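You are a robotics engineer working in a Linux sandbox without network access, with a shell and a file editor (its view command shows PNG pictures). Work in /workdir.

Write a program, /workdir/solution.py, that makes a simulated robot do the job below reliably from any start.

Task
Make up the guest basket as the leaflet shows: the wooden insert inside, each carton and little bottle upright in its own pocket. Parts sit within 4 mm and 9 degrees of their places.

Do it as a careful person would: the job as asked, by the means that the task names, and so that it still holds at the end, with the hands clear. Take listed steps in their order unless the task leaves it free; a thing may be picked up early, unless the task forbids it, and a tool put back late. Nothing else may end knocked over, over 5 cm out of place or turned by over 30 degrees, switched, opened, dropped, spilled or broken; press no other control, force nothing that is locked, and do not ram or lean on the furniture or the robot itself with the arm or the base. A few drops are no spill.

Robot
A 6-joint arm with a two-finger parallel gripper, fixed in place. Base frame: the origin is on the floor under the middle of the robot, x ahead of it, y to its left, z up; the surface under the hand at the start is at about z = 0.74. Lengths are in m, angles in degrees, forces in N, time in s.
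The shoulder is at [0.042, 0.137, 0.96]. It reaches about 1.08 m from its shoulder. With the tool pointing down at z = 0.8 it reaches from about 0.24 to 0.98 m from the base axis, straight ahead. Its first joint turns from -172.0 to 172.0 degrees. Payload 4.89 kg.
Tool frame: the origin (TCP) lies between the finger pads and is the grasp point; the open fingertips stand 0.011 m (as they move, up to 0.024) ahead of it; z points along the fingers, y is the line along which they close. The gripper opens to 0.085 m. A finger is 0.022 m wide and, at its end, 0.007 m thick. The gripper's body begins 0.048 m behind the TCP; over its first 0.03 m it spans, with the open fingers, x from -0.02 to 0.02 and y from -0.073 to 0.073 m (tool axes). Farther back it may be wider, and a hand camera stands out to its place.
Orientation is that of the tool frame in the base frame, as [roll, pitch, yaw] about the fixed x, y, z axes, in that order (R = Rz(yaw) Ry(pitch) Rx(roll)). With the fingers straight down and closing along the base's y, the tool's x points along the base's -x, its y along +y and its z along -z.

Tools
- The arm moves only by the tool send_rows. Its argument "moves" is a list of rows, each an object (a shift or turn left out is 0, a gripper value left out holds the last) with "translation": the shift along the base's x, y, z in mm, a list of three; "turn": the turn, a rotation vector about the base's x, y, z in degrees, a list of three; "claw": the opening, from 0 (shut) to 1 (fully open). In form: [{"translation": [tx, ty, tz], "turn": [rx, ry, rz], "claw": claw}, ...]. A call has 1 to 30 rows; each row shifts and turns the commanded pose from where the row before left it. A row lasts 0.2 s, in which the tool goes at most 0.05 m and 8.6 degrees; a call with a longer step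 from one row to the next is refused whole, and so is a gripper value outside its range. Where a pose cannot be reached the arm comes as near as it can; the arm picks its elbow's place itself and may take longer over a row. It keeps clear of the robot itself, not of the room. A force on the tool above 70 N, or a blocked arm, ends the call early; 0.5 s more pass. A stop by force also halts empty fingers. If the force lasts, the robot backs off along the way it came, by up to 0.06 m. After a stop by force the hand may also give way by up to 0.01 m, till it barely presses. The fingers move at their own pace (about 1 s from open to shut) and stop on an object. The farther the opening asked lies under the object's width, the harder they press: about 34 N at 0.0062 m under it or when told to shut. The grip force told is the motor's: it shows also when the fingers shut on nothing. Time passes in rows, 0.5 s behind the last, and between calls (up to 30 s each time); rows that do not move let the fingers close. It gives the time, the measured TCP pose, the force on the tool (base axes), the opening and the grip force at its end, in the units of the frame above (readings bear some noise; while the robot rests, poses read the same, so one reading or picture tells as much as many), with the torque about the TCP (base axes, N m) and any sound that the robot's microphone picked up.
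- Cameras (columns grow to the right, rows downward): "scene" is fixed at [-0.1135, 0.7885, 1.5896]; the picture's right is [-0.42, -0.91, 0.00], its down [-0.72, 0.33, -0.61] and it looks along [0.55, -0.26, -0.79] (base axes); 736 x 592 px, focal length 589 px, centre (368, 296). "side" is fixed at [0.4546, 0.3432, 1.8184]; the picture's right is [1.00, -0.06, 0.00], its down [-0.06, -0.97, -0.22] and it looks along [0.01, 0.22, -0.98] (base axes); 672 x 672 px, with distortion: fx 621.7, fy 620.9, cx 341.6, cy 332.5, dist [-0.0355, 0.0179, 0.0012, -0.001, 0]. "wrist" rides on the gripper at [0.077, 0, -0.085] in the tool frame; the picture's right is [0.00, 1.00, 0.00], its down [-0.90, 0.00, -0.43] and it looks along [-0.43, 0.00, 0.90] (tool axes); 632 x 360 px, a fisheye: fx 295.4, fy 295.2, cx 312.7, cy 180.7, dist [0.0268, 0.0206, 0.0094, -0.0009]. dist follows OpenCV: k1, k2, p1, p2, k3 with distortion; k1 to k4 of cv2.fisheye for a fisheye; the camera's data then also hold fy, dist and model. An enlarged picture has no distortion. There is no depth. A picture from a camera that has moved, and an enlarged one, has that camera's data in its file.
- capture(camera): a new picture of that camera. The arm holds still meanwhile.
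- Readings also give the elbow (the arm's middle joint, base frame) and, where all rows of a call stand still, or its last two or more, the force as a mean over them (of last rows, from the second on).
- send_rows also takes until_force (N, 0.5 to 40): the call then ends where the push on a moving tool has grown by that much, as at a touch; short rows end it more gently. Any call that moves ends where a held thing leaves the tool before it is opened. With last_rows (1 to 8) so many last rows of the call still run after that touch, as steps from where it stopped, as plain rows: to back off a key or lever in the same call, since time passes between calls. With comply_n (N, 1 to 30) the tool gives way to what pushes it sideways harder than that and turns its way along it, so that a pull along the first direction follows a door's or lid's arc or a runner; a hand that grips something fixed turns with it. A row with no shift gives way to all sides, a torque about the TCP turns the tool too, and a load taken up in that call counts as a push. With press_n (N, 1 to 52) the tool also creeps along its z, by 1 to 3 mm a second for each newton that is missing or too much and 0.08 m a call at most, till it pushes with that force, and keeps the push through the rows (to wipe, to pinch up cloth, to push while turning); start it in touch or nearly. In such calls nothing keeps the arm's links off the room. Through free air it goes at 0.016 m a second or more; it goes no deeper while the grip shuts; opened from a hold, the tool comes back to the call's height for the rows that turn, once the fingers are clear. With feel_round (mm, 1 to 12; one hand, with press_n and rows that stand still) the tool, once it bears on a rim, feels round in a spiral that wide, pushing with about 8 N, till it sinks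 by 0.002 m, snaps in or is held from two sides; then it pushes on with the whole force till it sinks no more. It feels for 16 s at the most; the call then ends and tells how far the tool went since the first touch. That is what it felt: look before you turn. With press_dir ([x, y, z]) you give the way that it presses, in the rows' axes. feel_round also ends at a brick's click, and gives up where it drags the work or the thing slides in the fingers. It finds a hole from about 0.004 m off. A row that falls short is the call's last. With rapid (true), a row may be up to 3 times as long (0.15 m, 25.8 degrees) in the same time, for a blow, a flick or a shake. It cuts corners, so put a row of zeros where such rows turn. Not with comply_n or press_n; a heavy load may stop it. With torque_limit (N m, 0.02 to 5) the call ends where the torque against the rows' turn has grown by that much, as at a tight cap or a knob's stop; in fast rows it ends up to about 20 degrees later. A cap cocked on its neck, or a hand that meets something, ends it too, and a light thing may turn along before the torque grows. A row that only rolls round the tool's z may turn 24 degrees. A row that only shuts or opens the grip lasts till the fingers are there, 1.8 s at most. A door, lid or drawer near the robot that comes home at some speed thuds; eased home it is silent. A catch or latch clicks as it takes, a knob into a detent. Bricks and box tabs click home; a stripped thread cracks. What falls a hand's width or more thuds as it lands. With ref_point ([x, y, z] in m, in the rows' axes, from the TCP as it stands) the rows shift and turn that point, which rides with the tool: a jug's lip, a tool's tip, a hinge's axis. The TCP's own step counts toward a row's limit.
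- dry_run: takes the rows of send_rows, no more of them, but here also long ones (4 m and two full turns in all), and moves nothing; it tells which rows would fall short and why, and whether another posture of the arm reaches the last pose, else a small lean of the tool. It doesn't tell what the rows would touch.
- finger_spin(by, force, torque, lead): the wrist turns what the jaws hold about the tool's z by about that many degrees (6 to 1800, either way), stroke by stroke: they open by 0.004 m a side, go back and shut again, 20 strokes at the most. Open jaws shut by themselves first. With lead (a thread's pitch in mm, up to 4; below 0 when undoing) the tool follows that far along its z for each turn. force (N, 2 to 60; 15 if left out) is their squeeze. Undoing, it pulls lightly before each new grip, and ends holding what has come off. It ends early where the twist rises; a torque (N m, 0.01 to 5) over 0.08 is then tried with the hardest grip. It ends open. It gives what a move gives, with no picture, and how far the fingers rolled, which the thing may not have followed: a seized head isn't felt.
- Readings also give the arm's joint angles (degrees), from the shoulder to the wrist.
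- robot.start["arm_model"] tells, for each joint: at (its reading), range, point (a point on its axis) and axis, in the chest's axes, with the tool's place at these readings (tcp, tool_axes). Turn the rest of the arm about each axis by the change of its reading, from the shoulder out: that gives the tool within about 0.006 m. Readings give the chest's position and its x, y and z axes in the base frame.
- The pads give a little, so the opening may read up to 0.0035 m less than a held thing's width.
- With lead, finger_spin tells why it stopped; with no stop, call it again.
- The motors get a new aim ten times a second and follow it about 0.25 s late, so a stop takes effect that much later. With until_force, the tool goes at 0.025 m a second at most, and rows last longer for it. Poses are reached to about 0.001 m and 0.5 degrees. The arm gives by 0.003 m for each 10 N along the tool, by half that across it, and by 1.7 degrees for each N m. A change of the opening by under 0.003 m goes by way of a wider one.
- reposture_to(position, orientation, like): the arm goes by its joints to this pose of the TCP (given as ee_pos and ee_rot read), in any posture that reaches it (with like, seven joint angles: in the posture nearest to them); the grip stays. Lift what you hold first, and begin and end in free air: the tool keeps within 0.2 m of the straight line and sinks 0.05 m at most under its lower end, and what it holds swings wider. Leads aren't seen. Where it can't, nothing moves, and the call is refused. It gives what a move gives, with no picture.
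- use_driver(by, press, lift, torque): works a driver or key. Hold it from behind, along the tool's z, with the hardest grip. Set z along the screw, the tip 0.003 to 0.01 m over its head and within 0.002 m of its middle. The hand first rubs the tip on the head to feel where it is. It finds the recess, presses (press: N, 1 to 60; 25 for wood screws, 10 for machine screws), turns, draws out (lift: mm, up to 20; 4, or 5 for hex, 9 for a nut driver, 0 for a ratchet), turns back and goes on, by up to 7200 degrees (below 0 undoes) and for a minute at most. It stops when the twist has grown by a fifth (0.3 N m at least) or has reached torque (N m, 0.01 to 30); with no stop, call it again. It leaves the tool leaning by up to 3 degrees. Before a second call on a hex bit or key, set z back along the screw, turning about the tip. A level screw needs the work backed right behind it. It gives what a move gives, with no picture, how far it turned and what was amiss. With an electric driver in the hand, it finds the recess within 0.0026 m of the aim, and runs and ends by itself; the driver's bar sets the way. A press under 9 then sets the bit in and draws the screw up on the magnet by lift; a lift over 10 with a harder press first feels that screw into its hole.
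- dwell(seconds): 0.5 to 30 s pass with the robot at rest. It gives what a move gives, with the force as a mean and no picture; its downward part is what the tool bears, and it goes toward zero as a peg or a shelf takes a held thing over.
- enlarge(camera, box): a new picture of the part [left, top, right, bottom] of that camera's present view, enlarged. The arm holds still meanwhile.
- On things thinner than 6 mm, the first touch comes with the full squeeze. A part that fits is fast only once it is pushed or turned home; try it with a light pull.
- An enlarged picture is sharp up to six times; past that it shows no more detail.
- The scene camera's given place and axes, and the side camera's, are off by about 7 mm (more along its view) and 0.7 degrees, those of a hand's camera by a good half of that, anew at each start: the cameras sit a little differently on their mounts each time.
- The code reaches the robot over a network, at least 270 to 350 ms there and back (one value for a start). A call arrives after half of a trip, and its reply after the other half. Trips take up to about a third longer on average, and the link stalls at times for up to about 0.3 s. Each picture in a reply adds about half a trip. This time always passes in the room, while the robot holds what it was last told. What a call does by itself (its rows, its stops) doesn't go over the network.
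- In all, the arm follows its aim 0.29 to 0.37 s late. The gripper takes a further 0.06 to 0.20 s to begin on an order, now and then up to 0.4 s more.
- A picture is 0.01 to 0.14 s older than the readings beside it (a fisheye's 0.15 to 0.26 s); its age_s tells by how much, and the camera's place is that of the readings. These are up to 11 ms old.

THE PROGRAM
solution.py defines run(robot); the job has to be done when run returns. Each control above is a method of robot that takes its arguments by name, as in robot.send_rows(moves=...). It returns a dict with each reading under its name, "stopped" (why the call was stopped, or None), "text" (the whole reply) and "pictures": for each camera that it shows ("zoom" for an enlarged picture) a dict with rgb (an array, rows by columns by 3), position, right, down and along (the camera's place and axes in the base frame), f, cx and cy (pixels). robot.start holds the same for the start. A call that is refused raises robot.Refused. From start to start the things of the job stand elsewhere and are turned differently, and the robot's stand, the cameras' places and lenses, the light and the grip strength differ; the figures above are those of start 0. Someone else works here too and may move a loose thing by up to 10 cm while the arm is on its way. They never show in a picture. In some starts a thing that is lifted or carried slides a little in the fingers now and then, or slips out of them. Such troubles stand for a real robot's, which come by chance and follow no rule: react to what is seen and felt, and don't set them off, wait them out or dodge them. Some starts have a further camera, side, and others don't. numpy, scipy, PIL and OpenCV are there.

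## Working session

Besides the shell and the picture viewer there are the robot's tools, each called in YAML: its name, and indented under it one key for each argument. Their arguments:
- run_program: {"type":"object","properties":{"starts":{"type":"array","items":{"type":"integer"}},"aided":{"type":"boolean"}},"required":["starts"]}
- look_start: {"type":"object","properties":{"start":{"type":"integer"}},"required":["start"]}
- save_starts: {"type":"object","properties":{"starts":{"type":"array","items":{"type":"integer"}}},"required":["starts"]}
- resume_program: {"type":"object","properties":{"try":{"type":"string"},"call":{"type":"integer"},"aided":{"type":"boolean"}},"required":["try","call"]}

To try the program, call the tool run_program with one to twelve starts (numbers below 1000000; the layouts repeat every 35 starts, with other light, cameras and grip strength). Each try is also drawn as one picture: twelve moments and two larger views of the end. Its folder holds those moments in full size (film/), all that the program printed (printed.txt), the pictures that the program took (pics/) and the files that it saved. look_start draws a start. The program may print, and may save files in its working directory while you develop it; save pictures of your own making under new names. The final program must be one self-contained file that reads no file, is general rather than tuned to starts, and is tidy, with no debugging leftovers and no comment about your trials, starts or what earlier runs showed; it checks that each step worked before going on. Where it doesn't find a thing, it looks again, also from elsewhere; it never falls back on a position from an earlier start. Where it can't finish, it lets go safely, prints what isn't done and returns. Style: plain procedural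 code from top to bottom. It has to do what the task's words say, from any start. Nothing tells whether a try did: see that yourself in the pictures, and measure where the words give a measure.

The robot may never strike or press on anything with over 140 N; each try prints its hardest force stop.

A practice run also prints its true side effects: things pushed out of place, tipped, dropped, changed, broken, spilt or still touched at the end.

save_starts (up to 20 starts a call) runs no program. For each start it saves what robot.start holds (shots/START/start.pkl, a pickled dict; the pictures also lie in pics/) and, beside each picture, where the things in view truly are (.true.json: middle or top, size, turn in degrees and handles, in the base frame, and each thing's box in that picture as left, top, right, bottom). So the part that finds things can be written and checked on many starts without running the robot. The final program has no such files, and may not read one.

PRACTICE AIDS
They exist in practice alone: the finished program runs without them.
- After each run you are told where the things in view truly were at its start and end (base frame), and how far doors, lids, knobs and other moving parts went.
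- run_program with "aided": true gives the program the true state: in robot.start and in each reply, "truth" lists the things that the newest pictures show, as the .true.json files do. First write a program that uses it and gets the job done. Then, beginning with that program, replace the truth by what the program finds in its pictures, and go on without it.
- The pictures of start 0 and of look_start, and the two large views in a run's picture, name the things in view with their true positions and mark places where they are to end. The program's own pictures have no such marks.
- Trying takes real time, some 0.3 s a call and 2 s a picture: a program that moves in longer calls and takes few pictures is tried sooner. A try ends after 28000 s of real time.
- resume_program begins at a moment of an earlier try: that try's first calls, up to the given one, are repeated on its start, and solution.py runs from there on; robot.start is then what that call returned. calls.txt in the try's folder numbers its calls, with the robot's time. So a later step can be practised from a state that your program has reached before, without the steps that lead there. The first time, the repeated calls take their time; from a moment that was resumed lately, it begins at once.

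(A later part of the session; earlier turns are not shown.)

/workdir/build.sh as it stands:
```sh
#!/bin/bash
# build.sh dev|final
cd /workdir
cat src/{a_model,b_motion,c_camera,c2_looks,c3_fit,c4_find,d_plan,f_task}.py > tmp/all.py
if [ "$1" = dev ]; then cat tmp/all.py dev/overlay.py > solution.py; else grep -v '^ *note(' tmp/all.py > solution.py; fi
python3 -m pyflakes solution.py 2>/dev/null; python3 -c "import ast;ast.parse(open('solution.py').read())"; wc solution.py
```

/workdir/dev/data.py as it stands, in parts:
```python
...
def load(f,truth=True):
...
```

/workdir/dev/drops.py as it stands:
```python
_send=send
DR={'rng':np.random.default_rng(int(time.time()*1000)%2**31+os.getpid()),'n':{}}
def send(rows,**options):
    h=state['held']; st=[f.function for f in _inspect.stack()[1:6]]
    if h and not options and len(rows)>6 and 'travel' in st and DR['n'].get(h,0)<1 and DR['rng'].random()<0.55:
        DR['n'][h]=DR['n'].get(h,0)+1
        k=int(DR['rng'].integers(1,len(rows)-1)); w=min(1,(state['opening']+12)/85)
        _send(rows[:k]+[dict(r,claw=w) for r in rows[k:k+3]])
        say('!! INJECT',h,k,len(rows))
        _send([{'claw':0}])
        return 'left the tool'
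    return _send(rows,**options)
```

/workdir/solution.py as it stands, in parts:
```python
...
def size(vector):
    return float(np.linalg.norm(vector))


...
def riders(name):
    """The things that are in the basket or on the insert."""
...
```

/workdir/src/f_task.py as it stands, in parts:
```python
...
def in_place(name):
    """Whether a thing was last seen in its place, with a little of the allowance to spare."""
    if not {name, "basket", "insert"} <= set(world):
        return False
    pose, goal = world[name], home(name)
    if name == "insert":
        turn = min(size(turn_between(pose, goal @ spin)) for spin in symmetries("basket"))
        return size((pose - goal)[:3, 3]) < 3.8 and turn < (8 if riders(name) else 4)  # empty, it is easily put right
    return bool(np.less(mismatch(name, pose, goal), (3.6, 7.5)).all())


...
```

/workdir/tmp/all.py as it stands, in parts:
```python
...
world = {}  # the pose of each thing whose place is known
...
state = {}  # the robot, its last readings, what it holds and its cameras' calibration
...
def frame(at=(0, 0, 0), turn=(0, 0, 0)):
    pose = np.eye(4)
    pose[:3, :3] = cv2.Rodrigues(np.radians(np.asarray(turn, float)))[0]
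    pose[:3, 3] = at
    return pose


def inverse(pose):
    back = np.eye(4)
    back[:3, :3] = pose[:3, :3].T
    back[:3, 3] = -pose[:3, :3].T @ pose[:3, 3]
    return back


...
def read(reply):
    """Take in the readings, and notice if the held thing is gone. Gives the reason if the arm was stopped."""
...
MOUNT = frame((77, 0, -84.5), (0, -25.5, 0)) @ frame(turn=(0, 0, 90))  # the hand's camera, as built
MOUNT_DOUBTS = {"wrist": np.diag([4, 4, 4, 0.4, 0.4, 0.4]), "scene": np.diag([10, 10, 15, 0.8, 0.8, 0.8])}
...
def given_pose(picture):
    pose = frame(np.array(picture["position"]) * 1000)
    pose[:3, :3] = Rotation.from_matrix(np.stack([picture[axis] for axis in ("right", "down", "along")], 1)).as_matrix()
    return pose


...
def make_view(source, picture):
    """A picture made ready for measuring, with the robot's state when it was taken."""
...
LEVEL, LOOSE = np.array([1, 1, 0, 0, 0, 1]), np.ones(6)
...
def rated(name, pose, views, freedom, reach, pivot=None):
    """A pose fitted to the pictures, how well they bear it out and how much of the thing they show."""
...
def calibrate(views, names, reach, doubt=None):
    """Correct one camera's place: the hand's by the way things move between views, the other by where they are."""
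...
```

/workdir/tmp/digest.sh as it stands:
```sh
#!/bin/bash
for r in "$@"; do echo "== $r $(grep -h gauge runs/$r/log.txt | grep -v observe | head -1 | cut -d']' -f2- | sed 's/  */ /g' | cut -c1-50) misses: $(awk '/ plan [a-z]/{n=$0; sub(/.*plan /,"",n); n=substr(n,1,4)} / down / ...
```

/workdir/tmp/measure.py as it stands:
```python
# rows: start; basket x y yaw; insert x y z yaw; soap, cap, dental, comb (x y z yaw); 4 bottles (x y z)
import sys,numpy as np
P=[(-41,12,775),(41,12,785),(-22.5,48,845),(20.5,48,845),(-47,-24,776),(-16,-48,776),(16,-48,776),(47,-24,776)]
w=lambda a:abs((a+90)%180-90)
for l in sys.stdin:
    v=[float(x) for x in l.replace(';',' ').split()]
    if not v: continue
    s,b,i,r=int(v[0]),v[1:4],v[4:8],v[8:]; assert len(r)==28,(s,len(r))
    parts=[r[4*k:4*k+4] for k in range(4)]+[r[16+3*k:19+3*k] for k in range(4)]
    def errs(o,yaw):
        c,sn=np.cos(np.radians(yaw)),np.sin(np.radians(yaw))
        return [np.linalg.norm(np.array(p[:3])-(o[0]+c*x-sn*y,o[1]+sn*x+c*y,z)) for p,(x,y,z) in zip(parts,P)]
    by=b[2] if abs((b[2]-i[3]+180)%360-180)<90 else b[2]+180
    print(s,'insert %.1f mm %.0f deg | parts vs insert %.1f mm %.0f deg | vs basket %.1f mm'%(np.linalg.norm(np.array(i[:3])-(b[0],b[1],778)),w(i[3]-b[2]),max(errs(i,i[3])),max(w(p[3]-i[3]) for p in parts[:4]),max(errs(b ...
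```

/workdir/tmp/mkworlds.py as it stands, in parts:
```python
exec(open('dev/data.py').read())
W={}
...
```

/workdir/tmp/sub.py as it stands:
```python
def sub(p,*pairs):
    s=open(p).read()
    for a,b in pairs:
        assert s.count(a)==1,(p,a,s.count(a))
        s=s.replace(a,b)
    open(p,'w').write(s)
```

```bash
cd /workdir && python3 tmp/measure.py <<'E'
1036 529 662 26; 528 661 778 27; 485 654 775 27; 559 691 785 27; 487 693 845 27; 524 713 845 27; 497 619 776; 535 612 776; 564 625 776; 582 661 776
1037 698 99 -92; 698 99 778 -92; 711 139 775 -92; 708 58 785 -92; 745 119 845 -92; 744 77 845 -92; 676 147 776; 650 117 776; 650 85 776; 672 53 776
1038 515 566 -50; 515 566 778 -50; 498 605 775 -50; 551 543 785 130; 537 614 845 -51; 564 581 845 -50; 467 587 776; 468 548 776; 489 523 776; 527 515 776
1039 608 537 -45; 608 538 778 -45; 587 575 775 -45; 646 518 785 -45; 625 588 845 -45; 655 558 845 -45; 557 555 776; 563 516 776; 586 494 776; 625 488 776
1040 477 609 -47; 476 609 778 -47; 457 647 775 -47; 513 587 785 133; 496 659 845 -47; 525 628 845 -47; 427 628 776; 431 588 776; 452 565 776; 491 559 776
1041 400 378 -134; 402 376 778 -135; 439 396 775 45; 381 339 785 45; 451 359 845 45; 422 328 845 -135; 418 426 776; 380 421 776; 357 398 776; 352 360 776
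1042 436 630 39; 436 629 778 -142; 475 645 775 -142; 411 595 785 38; 483 606 845 -142; 449 579 845 38; 459 677 776; 418 677 776; 394 658 776; 385 620 776
1043 757 -99 97; 756 -99 778 -82; 762 -58 775 -82; 774 -138 785 97; 800 -71 845 -82; 805 -113 845 -82; 726 -56 776; 705 -89 776; 711 -121 776; 738 -149 776
1044 502 573 -45; 501 574 778 -45; 480 611 775 -45; 538 553 785 -45; 519 624 845 -45; 549 594 845 -45; 451 590 776; 456 552 776; 478 529 776; 517 523 776
1045 541 545 -44; 540 544 778 -44; 520 581 775 -44; 577 524 785 136; 558 594 845 -44; 588 564 845 -44; 490 560 776; 495 520 776; 518 499 776; 557 495 776
1046 679 325 -45; 679 325 778 -46; 659 363 775 -45; 717 304 785 135; 698 375 845 -46; 727 344 845 -46; 629 343 776; 633 303 776; 657 280 776; 695 274 776
1047 502 593 -48; 502 593 778 -48; 484 631 775 132; 538 571 785 -48; 523 642 845 -48; 551 610 845 -48; 454 612 776; 456 573 776; 477 550 776; 516 542 776
E
cat tmp/pics.py; ls runs/034_start1043/pics | wc -l
```

```text
1036 insert 1.4 mm 1 deg | parts vs insert 1.4 mm 0 deg | vs basket 2.6 mm
1037 insert 0.0 mm 0 deg | parts vs insert 1.9 mm 0 deg | vs basket 1.9 mm
1038 insert 0.0 mm 0 deg | parts vs insert 1.0 mm 1 deg | vs basket 1.0 mm
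1039 insert 1.0 mm 0 deg | parts vs insert 1.5 mm 0 deg | vs basket 2.3 mm
1040 insert 1.0 mm 0 deg | parts vs insert 1.3 mm 0 deg | vs basket 1.7 mm
1041 insert 2.8 mm 1 deg | parts vs insert 1.3 mm 0 deg | vs basket 3.9 mm
1042 insert 1.0 mm 1 deg | parts vs insert 1.3 mm 0 deg | vs basket 2.0 mm
1043 insert 1.0 mm 1 deg | parts vs insert 1.5 mm 1 deg | vs basket 2.4 mm
1044 insert 1.4 mm 0 deg | parts vs insert 0.8 mm 0 deg | vs basket 2.1 mm
1045 insert 1.4 mm 0 deg | parts vs insert 1.2 mm 0 deg | vs basket 2.2 mm
1046 insert 0.0 mm 1 deg | parts vs insert 1.4 mm 1 deg | vs basket 1.7 mm
1047 insert 0.0 mm 0 deg | parts vs insert 1.3 mm 0 deg | vs basket 1.3 mm
import cv2,numpy as np,glob,sys,json
run,a,b,step=sys.argv[1],*map(int,sys.argv[2:5])
fs=sorted(glob.glob(f'runs/{run}/pics/*_zoom.png'),key=lambda f:int(f.split('/')[-1].split('_')[0]))
print(len(fs))
ims=[cv2.putText(cv2.resize(cv2.imread(f),(300,300),interpolation=cv2.INTER_AREA),'%d %s'%(i,f.split('/')[-1].split('_')[0]),(5,20),0,0.6,(0,0,255),2) for i,f in list(enumerate(fs))[a:b:step]]
while len(ims)%5: ims.append(ims[0]*0)
cv2.imwrite('tmp/a.jpg',np.vstack([np.hstack(ims[i:i+5]) for i in range(0,len(ims),5)]))
256
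```

View /workdir/runs/034_start1043/film.png

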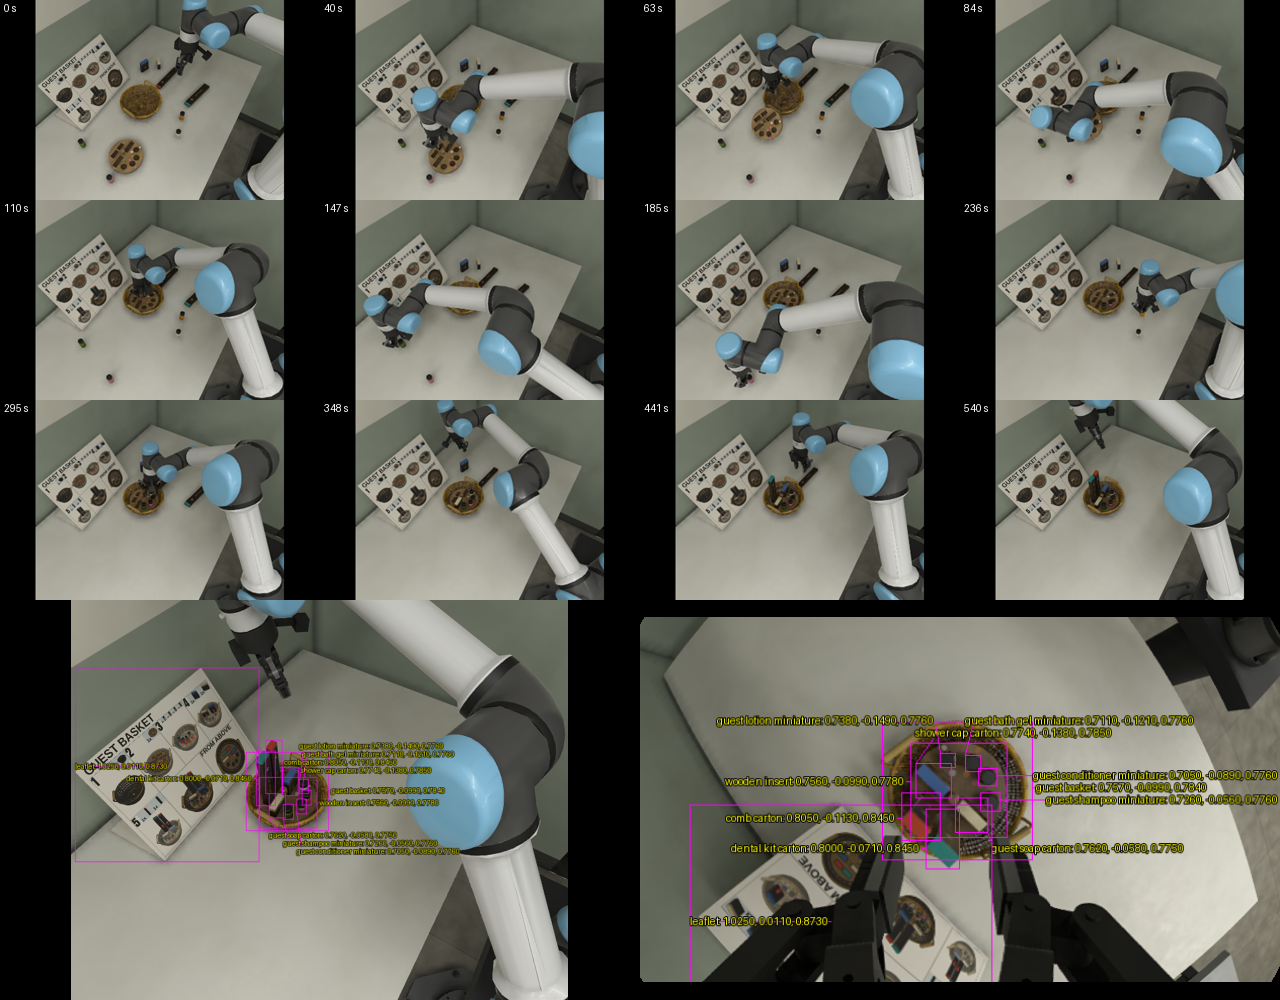

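```bash
cd /workdir && cp solution.py old/final_v10.py && mkdir -p old/v10 && cp src/*.py old/v10/ && ./build.sh dev
```

```text
 1856 11428 89919 solution.py
```

run_program:
  starts: [1041,1043,1036,1040]
  aided: true

```text
start 1041: the program ran to its end; ended at 556 s after 297 calls; force stops 0; side effects: none; picture: runs/035_start1041/film.png
truly, at the start (base frame, m): guest basket middle [0.401, 0.378, 0.784], turned -134.0 degrees; wooden insert middle [0.424, 0.786, 0.773], turned -59.0 degrees; guest soap carton middle [0.464, 0.611, 0.766], turned 72.0 degrees; shower cap carton middle [0.607, 0.553, 0.776], turned 49.0 degrees; dental kit carton middle [0.66, 0.285, 0.748], turned 48.0 degrees; comb carton middle [0.737, 0.364, 0.748], turned 19.0 degrees; guest shampoo miniature middle [0.173, 0.542, 0.767], turned 8.0 degrees; guest conditioner miniature middle [0.302, 0.648, 0.767], turned 71.0 degrees; guest bath gel miniature middle [0.536, 0.463, 0.767], turned 169.0 degrees; guest lotion miniature middle [0.172, 0.635, 0.767], turned 179.0 degrees
truly, at the end (base frame, m): guest basket middle [0.401, 0.378, 0.784], turned -134.0 degrees; wooden insert middle [0.401, 0.378, 0.778], turned -134.0 degrees; guest soap carton middle [0.438, 0.399, 0.775], turned 46.0 degrees; shower cap carton middle [0.381, 0.341, 0.785], turned 46.0 degrees; dental kit carton middle [0.451, 0.36, 0.845], turned 46.0 degrees; comb carton middle [0.422, 0.33, 0.845], turned -134.0 degrees; guest shampoo miniature middle [0.416, 0.428, 0.776], turned 6.0 degrees; guest conditioner miniature middle [0.378, 0.423, 0.776], turned 47.0 degrees; guest bath gel miniature middle [0.356, 0.399, 0.776], turned 177.0 degrees; guest lotion miniature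 middle [0.351, 0.362, 0.776], turned 174.0 degrees
The guest basket is made up.

start 1043: the program ran to its end; ended at 522 s after 263 calls; force stops 0; side effects: none; picture: runs/035_start1043/film.png
truly, at the start (base frame, m): guest basket middle [0.754, -0.069, 0.784], turned 91.0 degrees; wooden insert middle [0.646, 0.205, 0.773], turned -89.0 degrees; guest soap carton middle [0.844, -0.385, 0.766], turned -49.0 degrees; shower cap carton middle [0.902, -0.313, 0.776], turned 76.0 degrees; dental kit carton middle [0.528, -0.301, 0.748], turned -11.0 degrees; comb carton middle [0.741, -0.324, 0.748], turned -4.0 degrees; guest shampoo miniature middle [0.857, 0.27, 0.767], turned -40.0 degrees; guest conditioner miniature middle [0.637, 0.326, 0.767], turned 31.0 degrees; guest bath gel miniature middle [0.53, -0.119, 0.767], turned -176.0 degrees; guest lotion miniature middle [0.497, -0.018, 0.767], turned 19.0 degrees
truly, at the end (base frame, m): guest basket middle [0.755, -0.069, 0.784], turned 91.0 degrees; wooden insert middle [0.755, -0.069, 0.778], turned -89.0 degrees; guest soap carton middle [0.766, -0.028, 0.775], turned -89.0 degrees; shower cap carton middle [0.768, -0.109, 0.785], turned 90.0 degrees; dental kit carton middle [0.802, -0.046, 0.845], turned -90.0 degrees; comb carton middle [0.803, -0.088, 0.845], turned -89.0 degrees; guest shampoo miniature middle [0.73, -0.022, 0.776], turned -8.0 degrees; guest conditioner miniature middle [0.707, -0.054, 0.776], turned 28.0 degrees; guest bath gel miniature middle [0.707, -0.086, 0.776], turned 125.0 degrees; guest lotion miniature middle [0.731, -0.116, 0.776], turned -20.0 degrees; leaflet middle [1.025, 0.011, 0.873], turned -87.0 degrees
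The guest basket is made up.

start 1036: the program ran to its end; ended at 612 s after 304 calls; force stops 0; side effects: none; picture: runs/035_start1036/film.png
truly, at the start (base frame, m): guest basket middle [0.529, 0.662, 0.784], turned 26.0 degrees; wooden insert middle [0.411, 0.904, 0.773], turned -52.0 degrees; guest soap carton middle [0.736, 0.587, 0.766], turned -157.0 degrees; shower cap carton middle [0.974, 0.529, 0.776], turned 13.0 degrees; dental kit carton middle [0.606, 0.35, 0.748], turned 31.0 degrees; comb carton middle [0.771, 0.449, 0.748], turned 83.0 degrees; guest shampoo miniature middle [0.294, 0.599, 0.767], turned -101.0 degrees; guest conditioner miniature middle [0.246, 0.926, 0.767], turned -83.0 degrees; guest bath gel miniature middle [0.264, 0.682, 0.767], turned 141.0 degrees; guest lotion miniature middle [0.203, 0.779, 0.767], turned -36.0 degrees
truly, at the end (base frame, m): guest basket middle [0.528, 0.662, 0.784], turned 26.0 degrees; wooden insert middle [0.528, 0.662, 0.778], turned 26.0 degrees; guest soap carton middle [0.486, 0.654, 0.775], turned 26.0 degrees; shower cap carton middle [0.561, 0.69, 0.785], turned 25.0 degrees; dental kit carton middle [0.488, 0.695, 0.845], turned 25.0 degrees; comb carton middle [0.526, 0.713, 0.845], turned 26.0 degrees; guest shampoo miniature middle [0.496, 0.619, 0.776], turned -105.0 degrees; guest conditioner miniature middle [0.535, 0.612, 0.776], turned -141.0 degrees; guest bath gel miniature middle [0.564, 0.626, 0.776], turned 104.0 degrees; guest lotion miniature middle [0.581, 0.66, 0.776], turned -70.0 degrees
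The guest basket is made up.

start 1040: the program ran to its end; ended at 772 s after 357 calls; force stops 0; side effects: none; picture: runs/035_start1040/film.png
truly, at the start (base frame, m): guest basket middle [0.476, 0.608, 0.784], turned -47.0 degrees; wooden insert middle [0.307, 0.796, 0.773], turned 115.0 degrees; guest soap carton middle [0.472, 0.299, 0.766], turned -59.0 degrees; shower cap carton middle [0.412, 0.441, 0.776], turned -94.0 degrees; dental kit carton middle [0.58, 0.339, 0.748], turned 40.0 degrees; comb carton middle [0.641, 0.401, 0.748], turned 52.0 degrees; guest shampoo miniature middle [0.359, 0.486, 0.767], turned 135.0 degrees; guest conditioner miniature middle [0.332, 0.424, 0.767], turned -133.0 degrees; guest bath gel miniature middle [0.112, 0.686, 0.767], turned -100.0 degrees; guest lotion miniature middle [0.113, 0.825, 0.767], turned -36.0 degrees
truly, at the end (base frame, m): guest basket middle [0.476, 0.608, 0.784], turned -47.0 degrees; wooden insert middle [0.476, 0.609, 0.778], turned -47.0 degrees; guest soap carton middle [0.457, 0.647, 0.775], turned -48.0 degrees; shower cap carton middle [0.513, 0.587, 0.785], turned 133.0 degrees; dental kit carton middle [0.496, 0.658, 0.845], turned -47.0 degrees; comb carton middle [0.524, 0.626, 0.845], turned -47.0 degrees; guest shampoo miniature middle [0.427, 0.627, 0.776], turned -162.0 degrees; guest conditioner miniature middle [0.43, 0.587, 0.776], turned -101.0 degrees; guest bath gel miniature middle [0.452, 0.564, 0.776], turned -47.0 degrees; guest lotion miniature middle [0.491, 0.558, 0.776], turned 176.0 degrees; leaflet middle [0.563, 0.889, 0.873], turned -47.0 degrees
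The guest basket is made up.
```

```bash
cd /workdir && ./build.sh final && cmp solution.py old/final_v10.py; tmp/digest.sh $(ls runs | grep ^035) | cut -c1-170; python3 tmp/pics.py 034_start1041 7 47 1
```

```text
 1769 11067 84763 solution.py
== 035_start1036  gauge [-0.5 -0.4 0.5] [0.1 0.1 0. ] (0.3079208389 misses: 
[202.4 100 26] !! DROPPED bath gel [313.8 682.1 902.7]
[209.7 105 28] observe bath gel r 0.86 sh 1.00 err [-0.3 0.2 0.1] tilt 90.0/90 <search #47
[209.7 105 33] plan bath gel STOP [292.9 620.2 740. ] cost 4.5 tilt 45 w 23.6 36.6 at [-0. 16.4 62.4] back [ 0. 0. 30.]
[221.7 108 34] observe basket r 0.72 sh 0.71 change 3.2mm 0.1deg err [-2.9 -2.2 0. ] tilt 0.0/0 <<<<< <notice_changes #49
[221.7 108 34] take bath gel False opening 36.6
[221.7 108 39] plan bath gel STOP [292.9 620.2 740. ] cost 4.5 tilt 45 w 23.6 36.6 at [ 0. 16.4 62.4] back [ 0. 0. 30.]
[254.7 122 41] !! DROPPED bath gel [301.6 634.2 869.1]
[262.4 127 42] observe conditioner r 0.81 sh 0.70 change 3.2mm 0.0deg err [0.4 0.2 0.5] tilt 0.0/0 <notice_changes #58
[262.4 127 43] observe bath gel r 0.81 sh 1.00 err [ 0.4 -0.5 0.5] tilt 0.0/0 <search #58
[268.4 130 43] observe basket r 0.78 sh 0.94 change 3.1mm 0.1deg err [-0.4 -0.3 0. ] tilt 0.0/0 <notice_changes #60
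[268.4 130 44] take conditioner False opening 36.7
[400.3 200 63] plan shower cap STOP [652.9 530.2 740. ] cost 4.3 tilt 45 w 17.8 30.8 at [10.9 0. 72.7] back [ 0. 0. 30.]
[567.0 279 75] !! SLID comb [-2.5 0.5 2.1]
[569.9 282 76] !! SHOW comb
== 035_start1040  gauge [ 0.2 -0.4 0.1] [0. 0.2 0. ] (0.10036715993 misses: 
[ 47.8 17 14] !! MOVED insert [85. -1. 0.] tilt 0 hand at [-10.4 -4.5 67.3]
[ 47.8 19 15] observe insert r 0.11 sh 0.85 change 2.7mm 4.2deg err [-82.6 2.6 0. ] tilt 0.0/0 <<<<< <take #10
[ 47.8 19 15] take insert False opening 32.4
[ 57.6 24 16] observe insert r 0.85 sh 1.00 err [0.6 0.4 0. ] tilt 0.0/0 <search #13
[276.3 133 36] !! DROPPED lotion [319. 731.7 906.7]
[276.3 133 36] HEARD thud
[283.1 138 38] observe lotion r 0.77 sh 1.00 err [0.2 0.3 0.1] tilt 90.0/90 <search #64
[310.4 147 44] !! DROPPED lotion [303.6 822.4 798.6]
[310.4 147 44] !! MOVED lotion [ 1. -4. 0.] tilt 90 hand at [-30.4 -17.6 46.6]
[310.4 147 44] take lotion False opening 0.0
[311.6 148 44] !! TRAVEL failed in look [ 366. 687.5 1045.7]
[321.8 153 45] observe lotion r 0.79 sh 1.00 err [-0.9 -0.7 0.1] tilt 90.0/90 <search #71
[371.1 172 53] !! SHOW lotion
[394.6 183 56] !! SHOW lotion
[401.1 184 56] !! DROPPED lotion [300.2 765.2 913.8]
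[401.1 184 56] HEARD thud
[402.2 185 56] !! TRAVEL failed in look [ 328.8 627.6 1045.7]
[409.5 190 57] observe lotion r 0.74 sh 1.00 err [-1.6 1.8 0.1] tilt 90.0/90 <search #88
[409.5 190 63] plan lotion STOP [318.5 771.2 752.1] cost 10.5 tilt 15 w 23.6 36.6 at [ 0. 18.5 51. ] back [ 0. 0. 30.]
[464.1 211 69] !! MOVED lotion [-1. -3. 0.] tilt 90 hand at [-22.6 4.1 48.3]
[662.6 306 96] plan comb STOP [506. 401. 747.9] cost 15.4 tilt 0 w 30.7 43.7 at [ 0. 17.6 169.7] back [ 0. 0. 30.]
== 035_start1041  gauge [ 0.2 -1. -0.1] [-0.2 0.3 0. ] (0.332982104 misses: 
[243.1 129 29] !! SHOW lotion
[262.4 140 32] !! SHOW lotion
[314.3 168 37] !! SLID soap [1.7 1.1 6.7]
[314.3 170 37] grip soap r 0.73 sh 0.59 (0.50) change 5.7mm 11.5deg err [-0.7 -1.7 1.9] tilt 11.5/11 <<<<< <measure_held #78
[316.9 171 38] !! SHOW soap
[362.1 197 42] !! DROPPED shower cap [608. 552.5 857.5]
[362.1 197 42] take shower cap False opening 0.1
[363.1 198 42] !! TRAVEL failed in look [ 568. 401.6 1045.7]
[370.5 203 43] observe shower cap r 0.89 sh 1.00 err [-0.8 -0.2 -0.1] tilt 0.0/0 <search #93
[393.6 213 45] !! SLID shower cap [-0.1 0.5 4. ]
[396.3 216 45] !! SHOW shower cap
[449.8 243 50] !! SLID dental kit [-2.4 0.3 6.1]
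[449.8 245 51] grip dental kit r 0.88 sh 0.64 (0.88) change 1.8mm 0.2deg err [ 3.7 -4. -0.6] tilt 0.4/4 <<<<< <measure_held #113
[459.2 250 52] !! SHOW dental kit
== 035_start1043  gauge [ 0.7 -0.3 -0.2] [ 0.1 -0. 0. ] (0.35652761 misses: 
[322.5 168 43] !! SLID shower cap [1. 1. 5.6]
[370.8 192 48] !! DROPPED dental kit [ 660.2 -154.3 969.7]
[370.8 192 48] HEARD thud
[378.2 197 50] observe dental kit r 0.91 sh 1.00 err [0.1 0.6 0.4] tilt 90.0/90 <search #87
[425.6 220 59] plan comb STOP [ 781.5 -269.8 747.9] cost 16.4 tilt 0 w 30.7 43.7 at [ 0. 17.6 169.7] back [ 0. 0. 30.]
[455.9 230 63] !! DROPPED comb [ 735.1 -316.2 868.3]
[455.9 230 63] HEARD thud
[463.2 235 64] observe comb r 0.94 sh 1.00 err [ 0.3 -0.3 -0.1] tilt 90.0/90 <search #104
141
```

View /workdir/tmp/a.jpg

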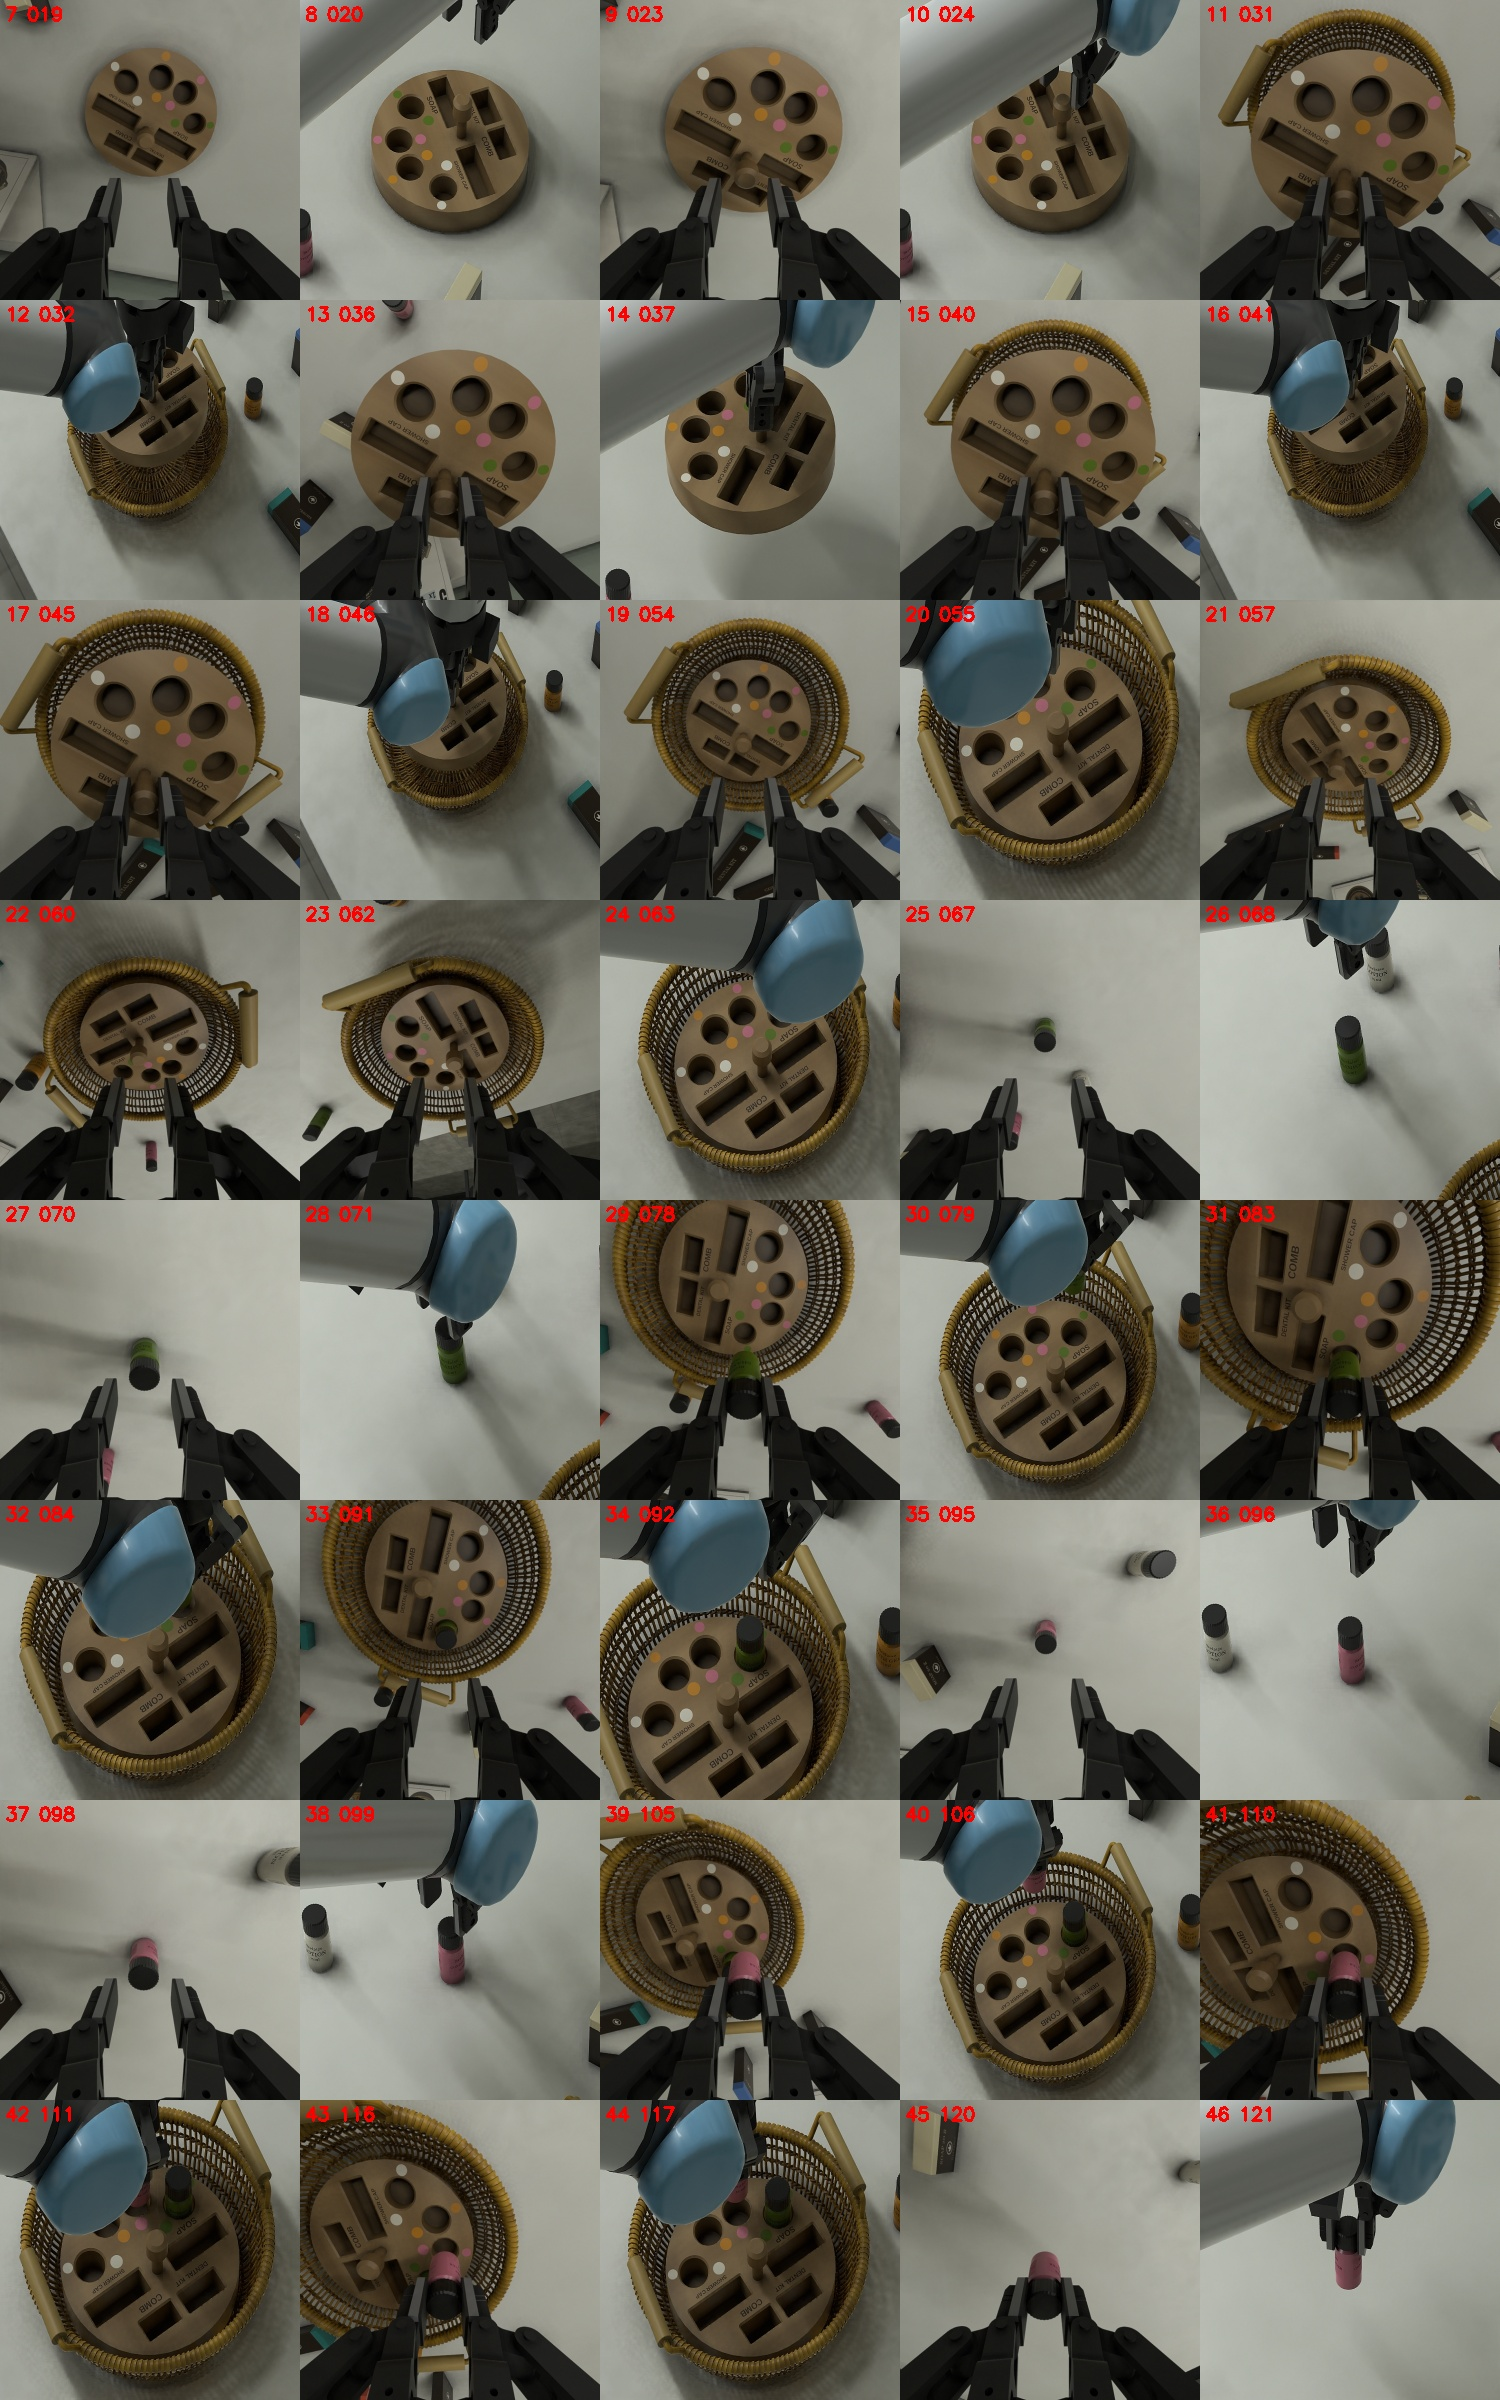

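```bash
cd /workdir && export OMP_NUM_THREADS=1 OPENBLAS_NUM_THREADS=1 && ls runs/034_start1041/pics | head -8; cat runs/034_start1041/pics/057_zoom.json; echo; cat > tmp/r4.py <<'E'
exec(open('dev/data.py').read())
run='034_start1041'
fs=sorted(glob.glob(f'runs/{run}/pics/*_zoom.json'))
state.update(casts={'wrist':[],'scene':[]},doubts=dict(MOUNT_DOUBTS),held=None,opening=32,mounts={'wrist':MOUNT.copy(),'scene':np.eye(4)})
def ld(f):
    d=json.load(open(f)); d['rgb']=cv2.imread(f[:-4]+'png')[:,:,::-1].copy()
    state['tool']=given_pose(d)@inverse(MOUNT); return make_view('wrist',d)
wr=[f for f in fs if json.load(open(f))['position'][2]<1.4]
names=[os.path.basename(f)[:3] for f in wr]; print(names)
def meas(ids):
    vs=[ld(wr[names.index(i)]) for i in ids]
    world.clear(); world.update(basket=frame((400.5,378,740),(0,0,-134)),insert=frame((401,377,745),(0,0,-135)))
    for n in ('insert','basket'): world[n]=rated(n,world[n],vs,LEVEL,8)['pose']
    if len(vs)>1: calibrate(vs,['insert'],3); calibrate(vs,['insert'],2)
    for n in ('insert','basket'): o=rated(n,world[n],vs,LEVEL,4); world[n]=o['pose']; print(n,o['pose'][:2,3],round(o['rating'],2),end=' ')
    print(ids,(world['insert']-world['basket'])[:2,3])
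meas(['057','060','062']); meas(names[-2:])
E
timeout 300 python3 -u tmp/r4.py
```

```text
000_scene.json
000_scene.png
000_side.json
000_side.png
000_wrist.json
000_wrist.png
001_zoom.json
001_zoom.png
{"position": [0.274, 0.3335, 0.9665], "right": [-0.3011, 0.9536, 0.0002], "down": [0.7707, 0.2433, 0.5889], "along": [0.5615, 0.1774, -0.8082], "f": 402.1, "cx": 308.5, "cy": 317.5, "age_s": 0.177}
['003', '006', '008', '011', '013', '016', '019', '023', '031', '036', '040', '045', '054', '057', '060', '062', '067', '070', '078', '083', '091', '095', '098', '105', '110', '116', '120', '124', '129', '137', '140', '143', '150', '155', '162', '166', '169', '176', '180', '185', '188', '193', '201', '204', '207', '214', '218', '226', '229', '232', '239', '241', '244', '248', '254', '258', '266', '269', '273', '279', '283', '289', '293', '296', '301', '304', '308', '316', '319', '322', '330', '334', '341', '344', '347']
insert [402.47 375.03] 0.8 basket [401.46 377.3 ] 0.8 ['057', '060', '062'] [ 1.01 -2.27]
insert [402.26 375.77] 0.72 basket [400.75 377.52] 0.85 ['344', '347'] [ 1.51 -1.75]
```

```bash
cd /workdir && cat > tmp/e.py <<'E'
exec(open('tmp/sub.py').read())
sub('src/f_task.py',('''        return size((pose - goal)[:3, 3]) < 3.8 and turn < (8 if riders(name) else 4)  # empty, it is easily put right
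''','''        allowed = (3.8, 8) if riders(name) else (2.2, 4)  # empty, it is easily put right
        return bool(np.less((size((pose - goal)[:3, 3]), turn), allowed).all())
'''))
E
python3 tmp/e.py; sed -i "s/random()<0.55/random()<0.75/" dev/drops.py; ./build.sh dev && cat dev/drops.py >> solution.py
```

```text
 1857 11429 89970 solution.py
```

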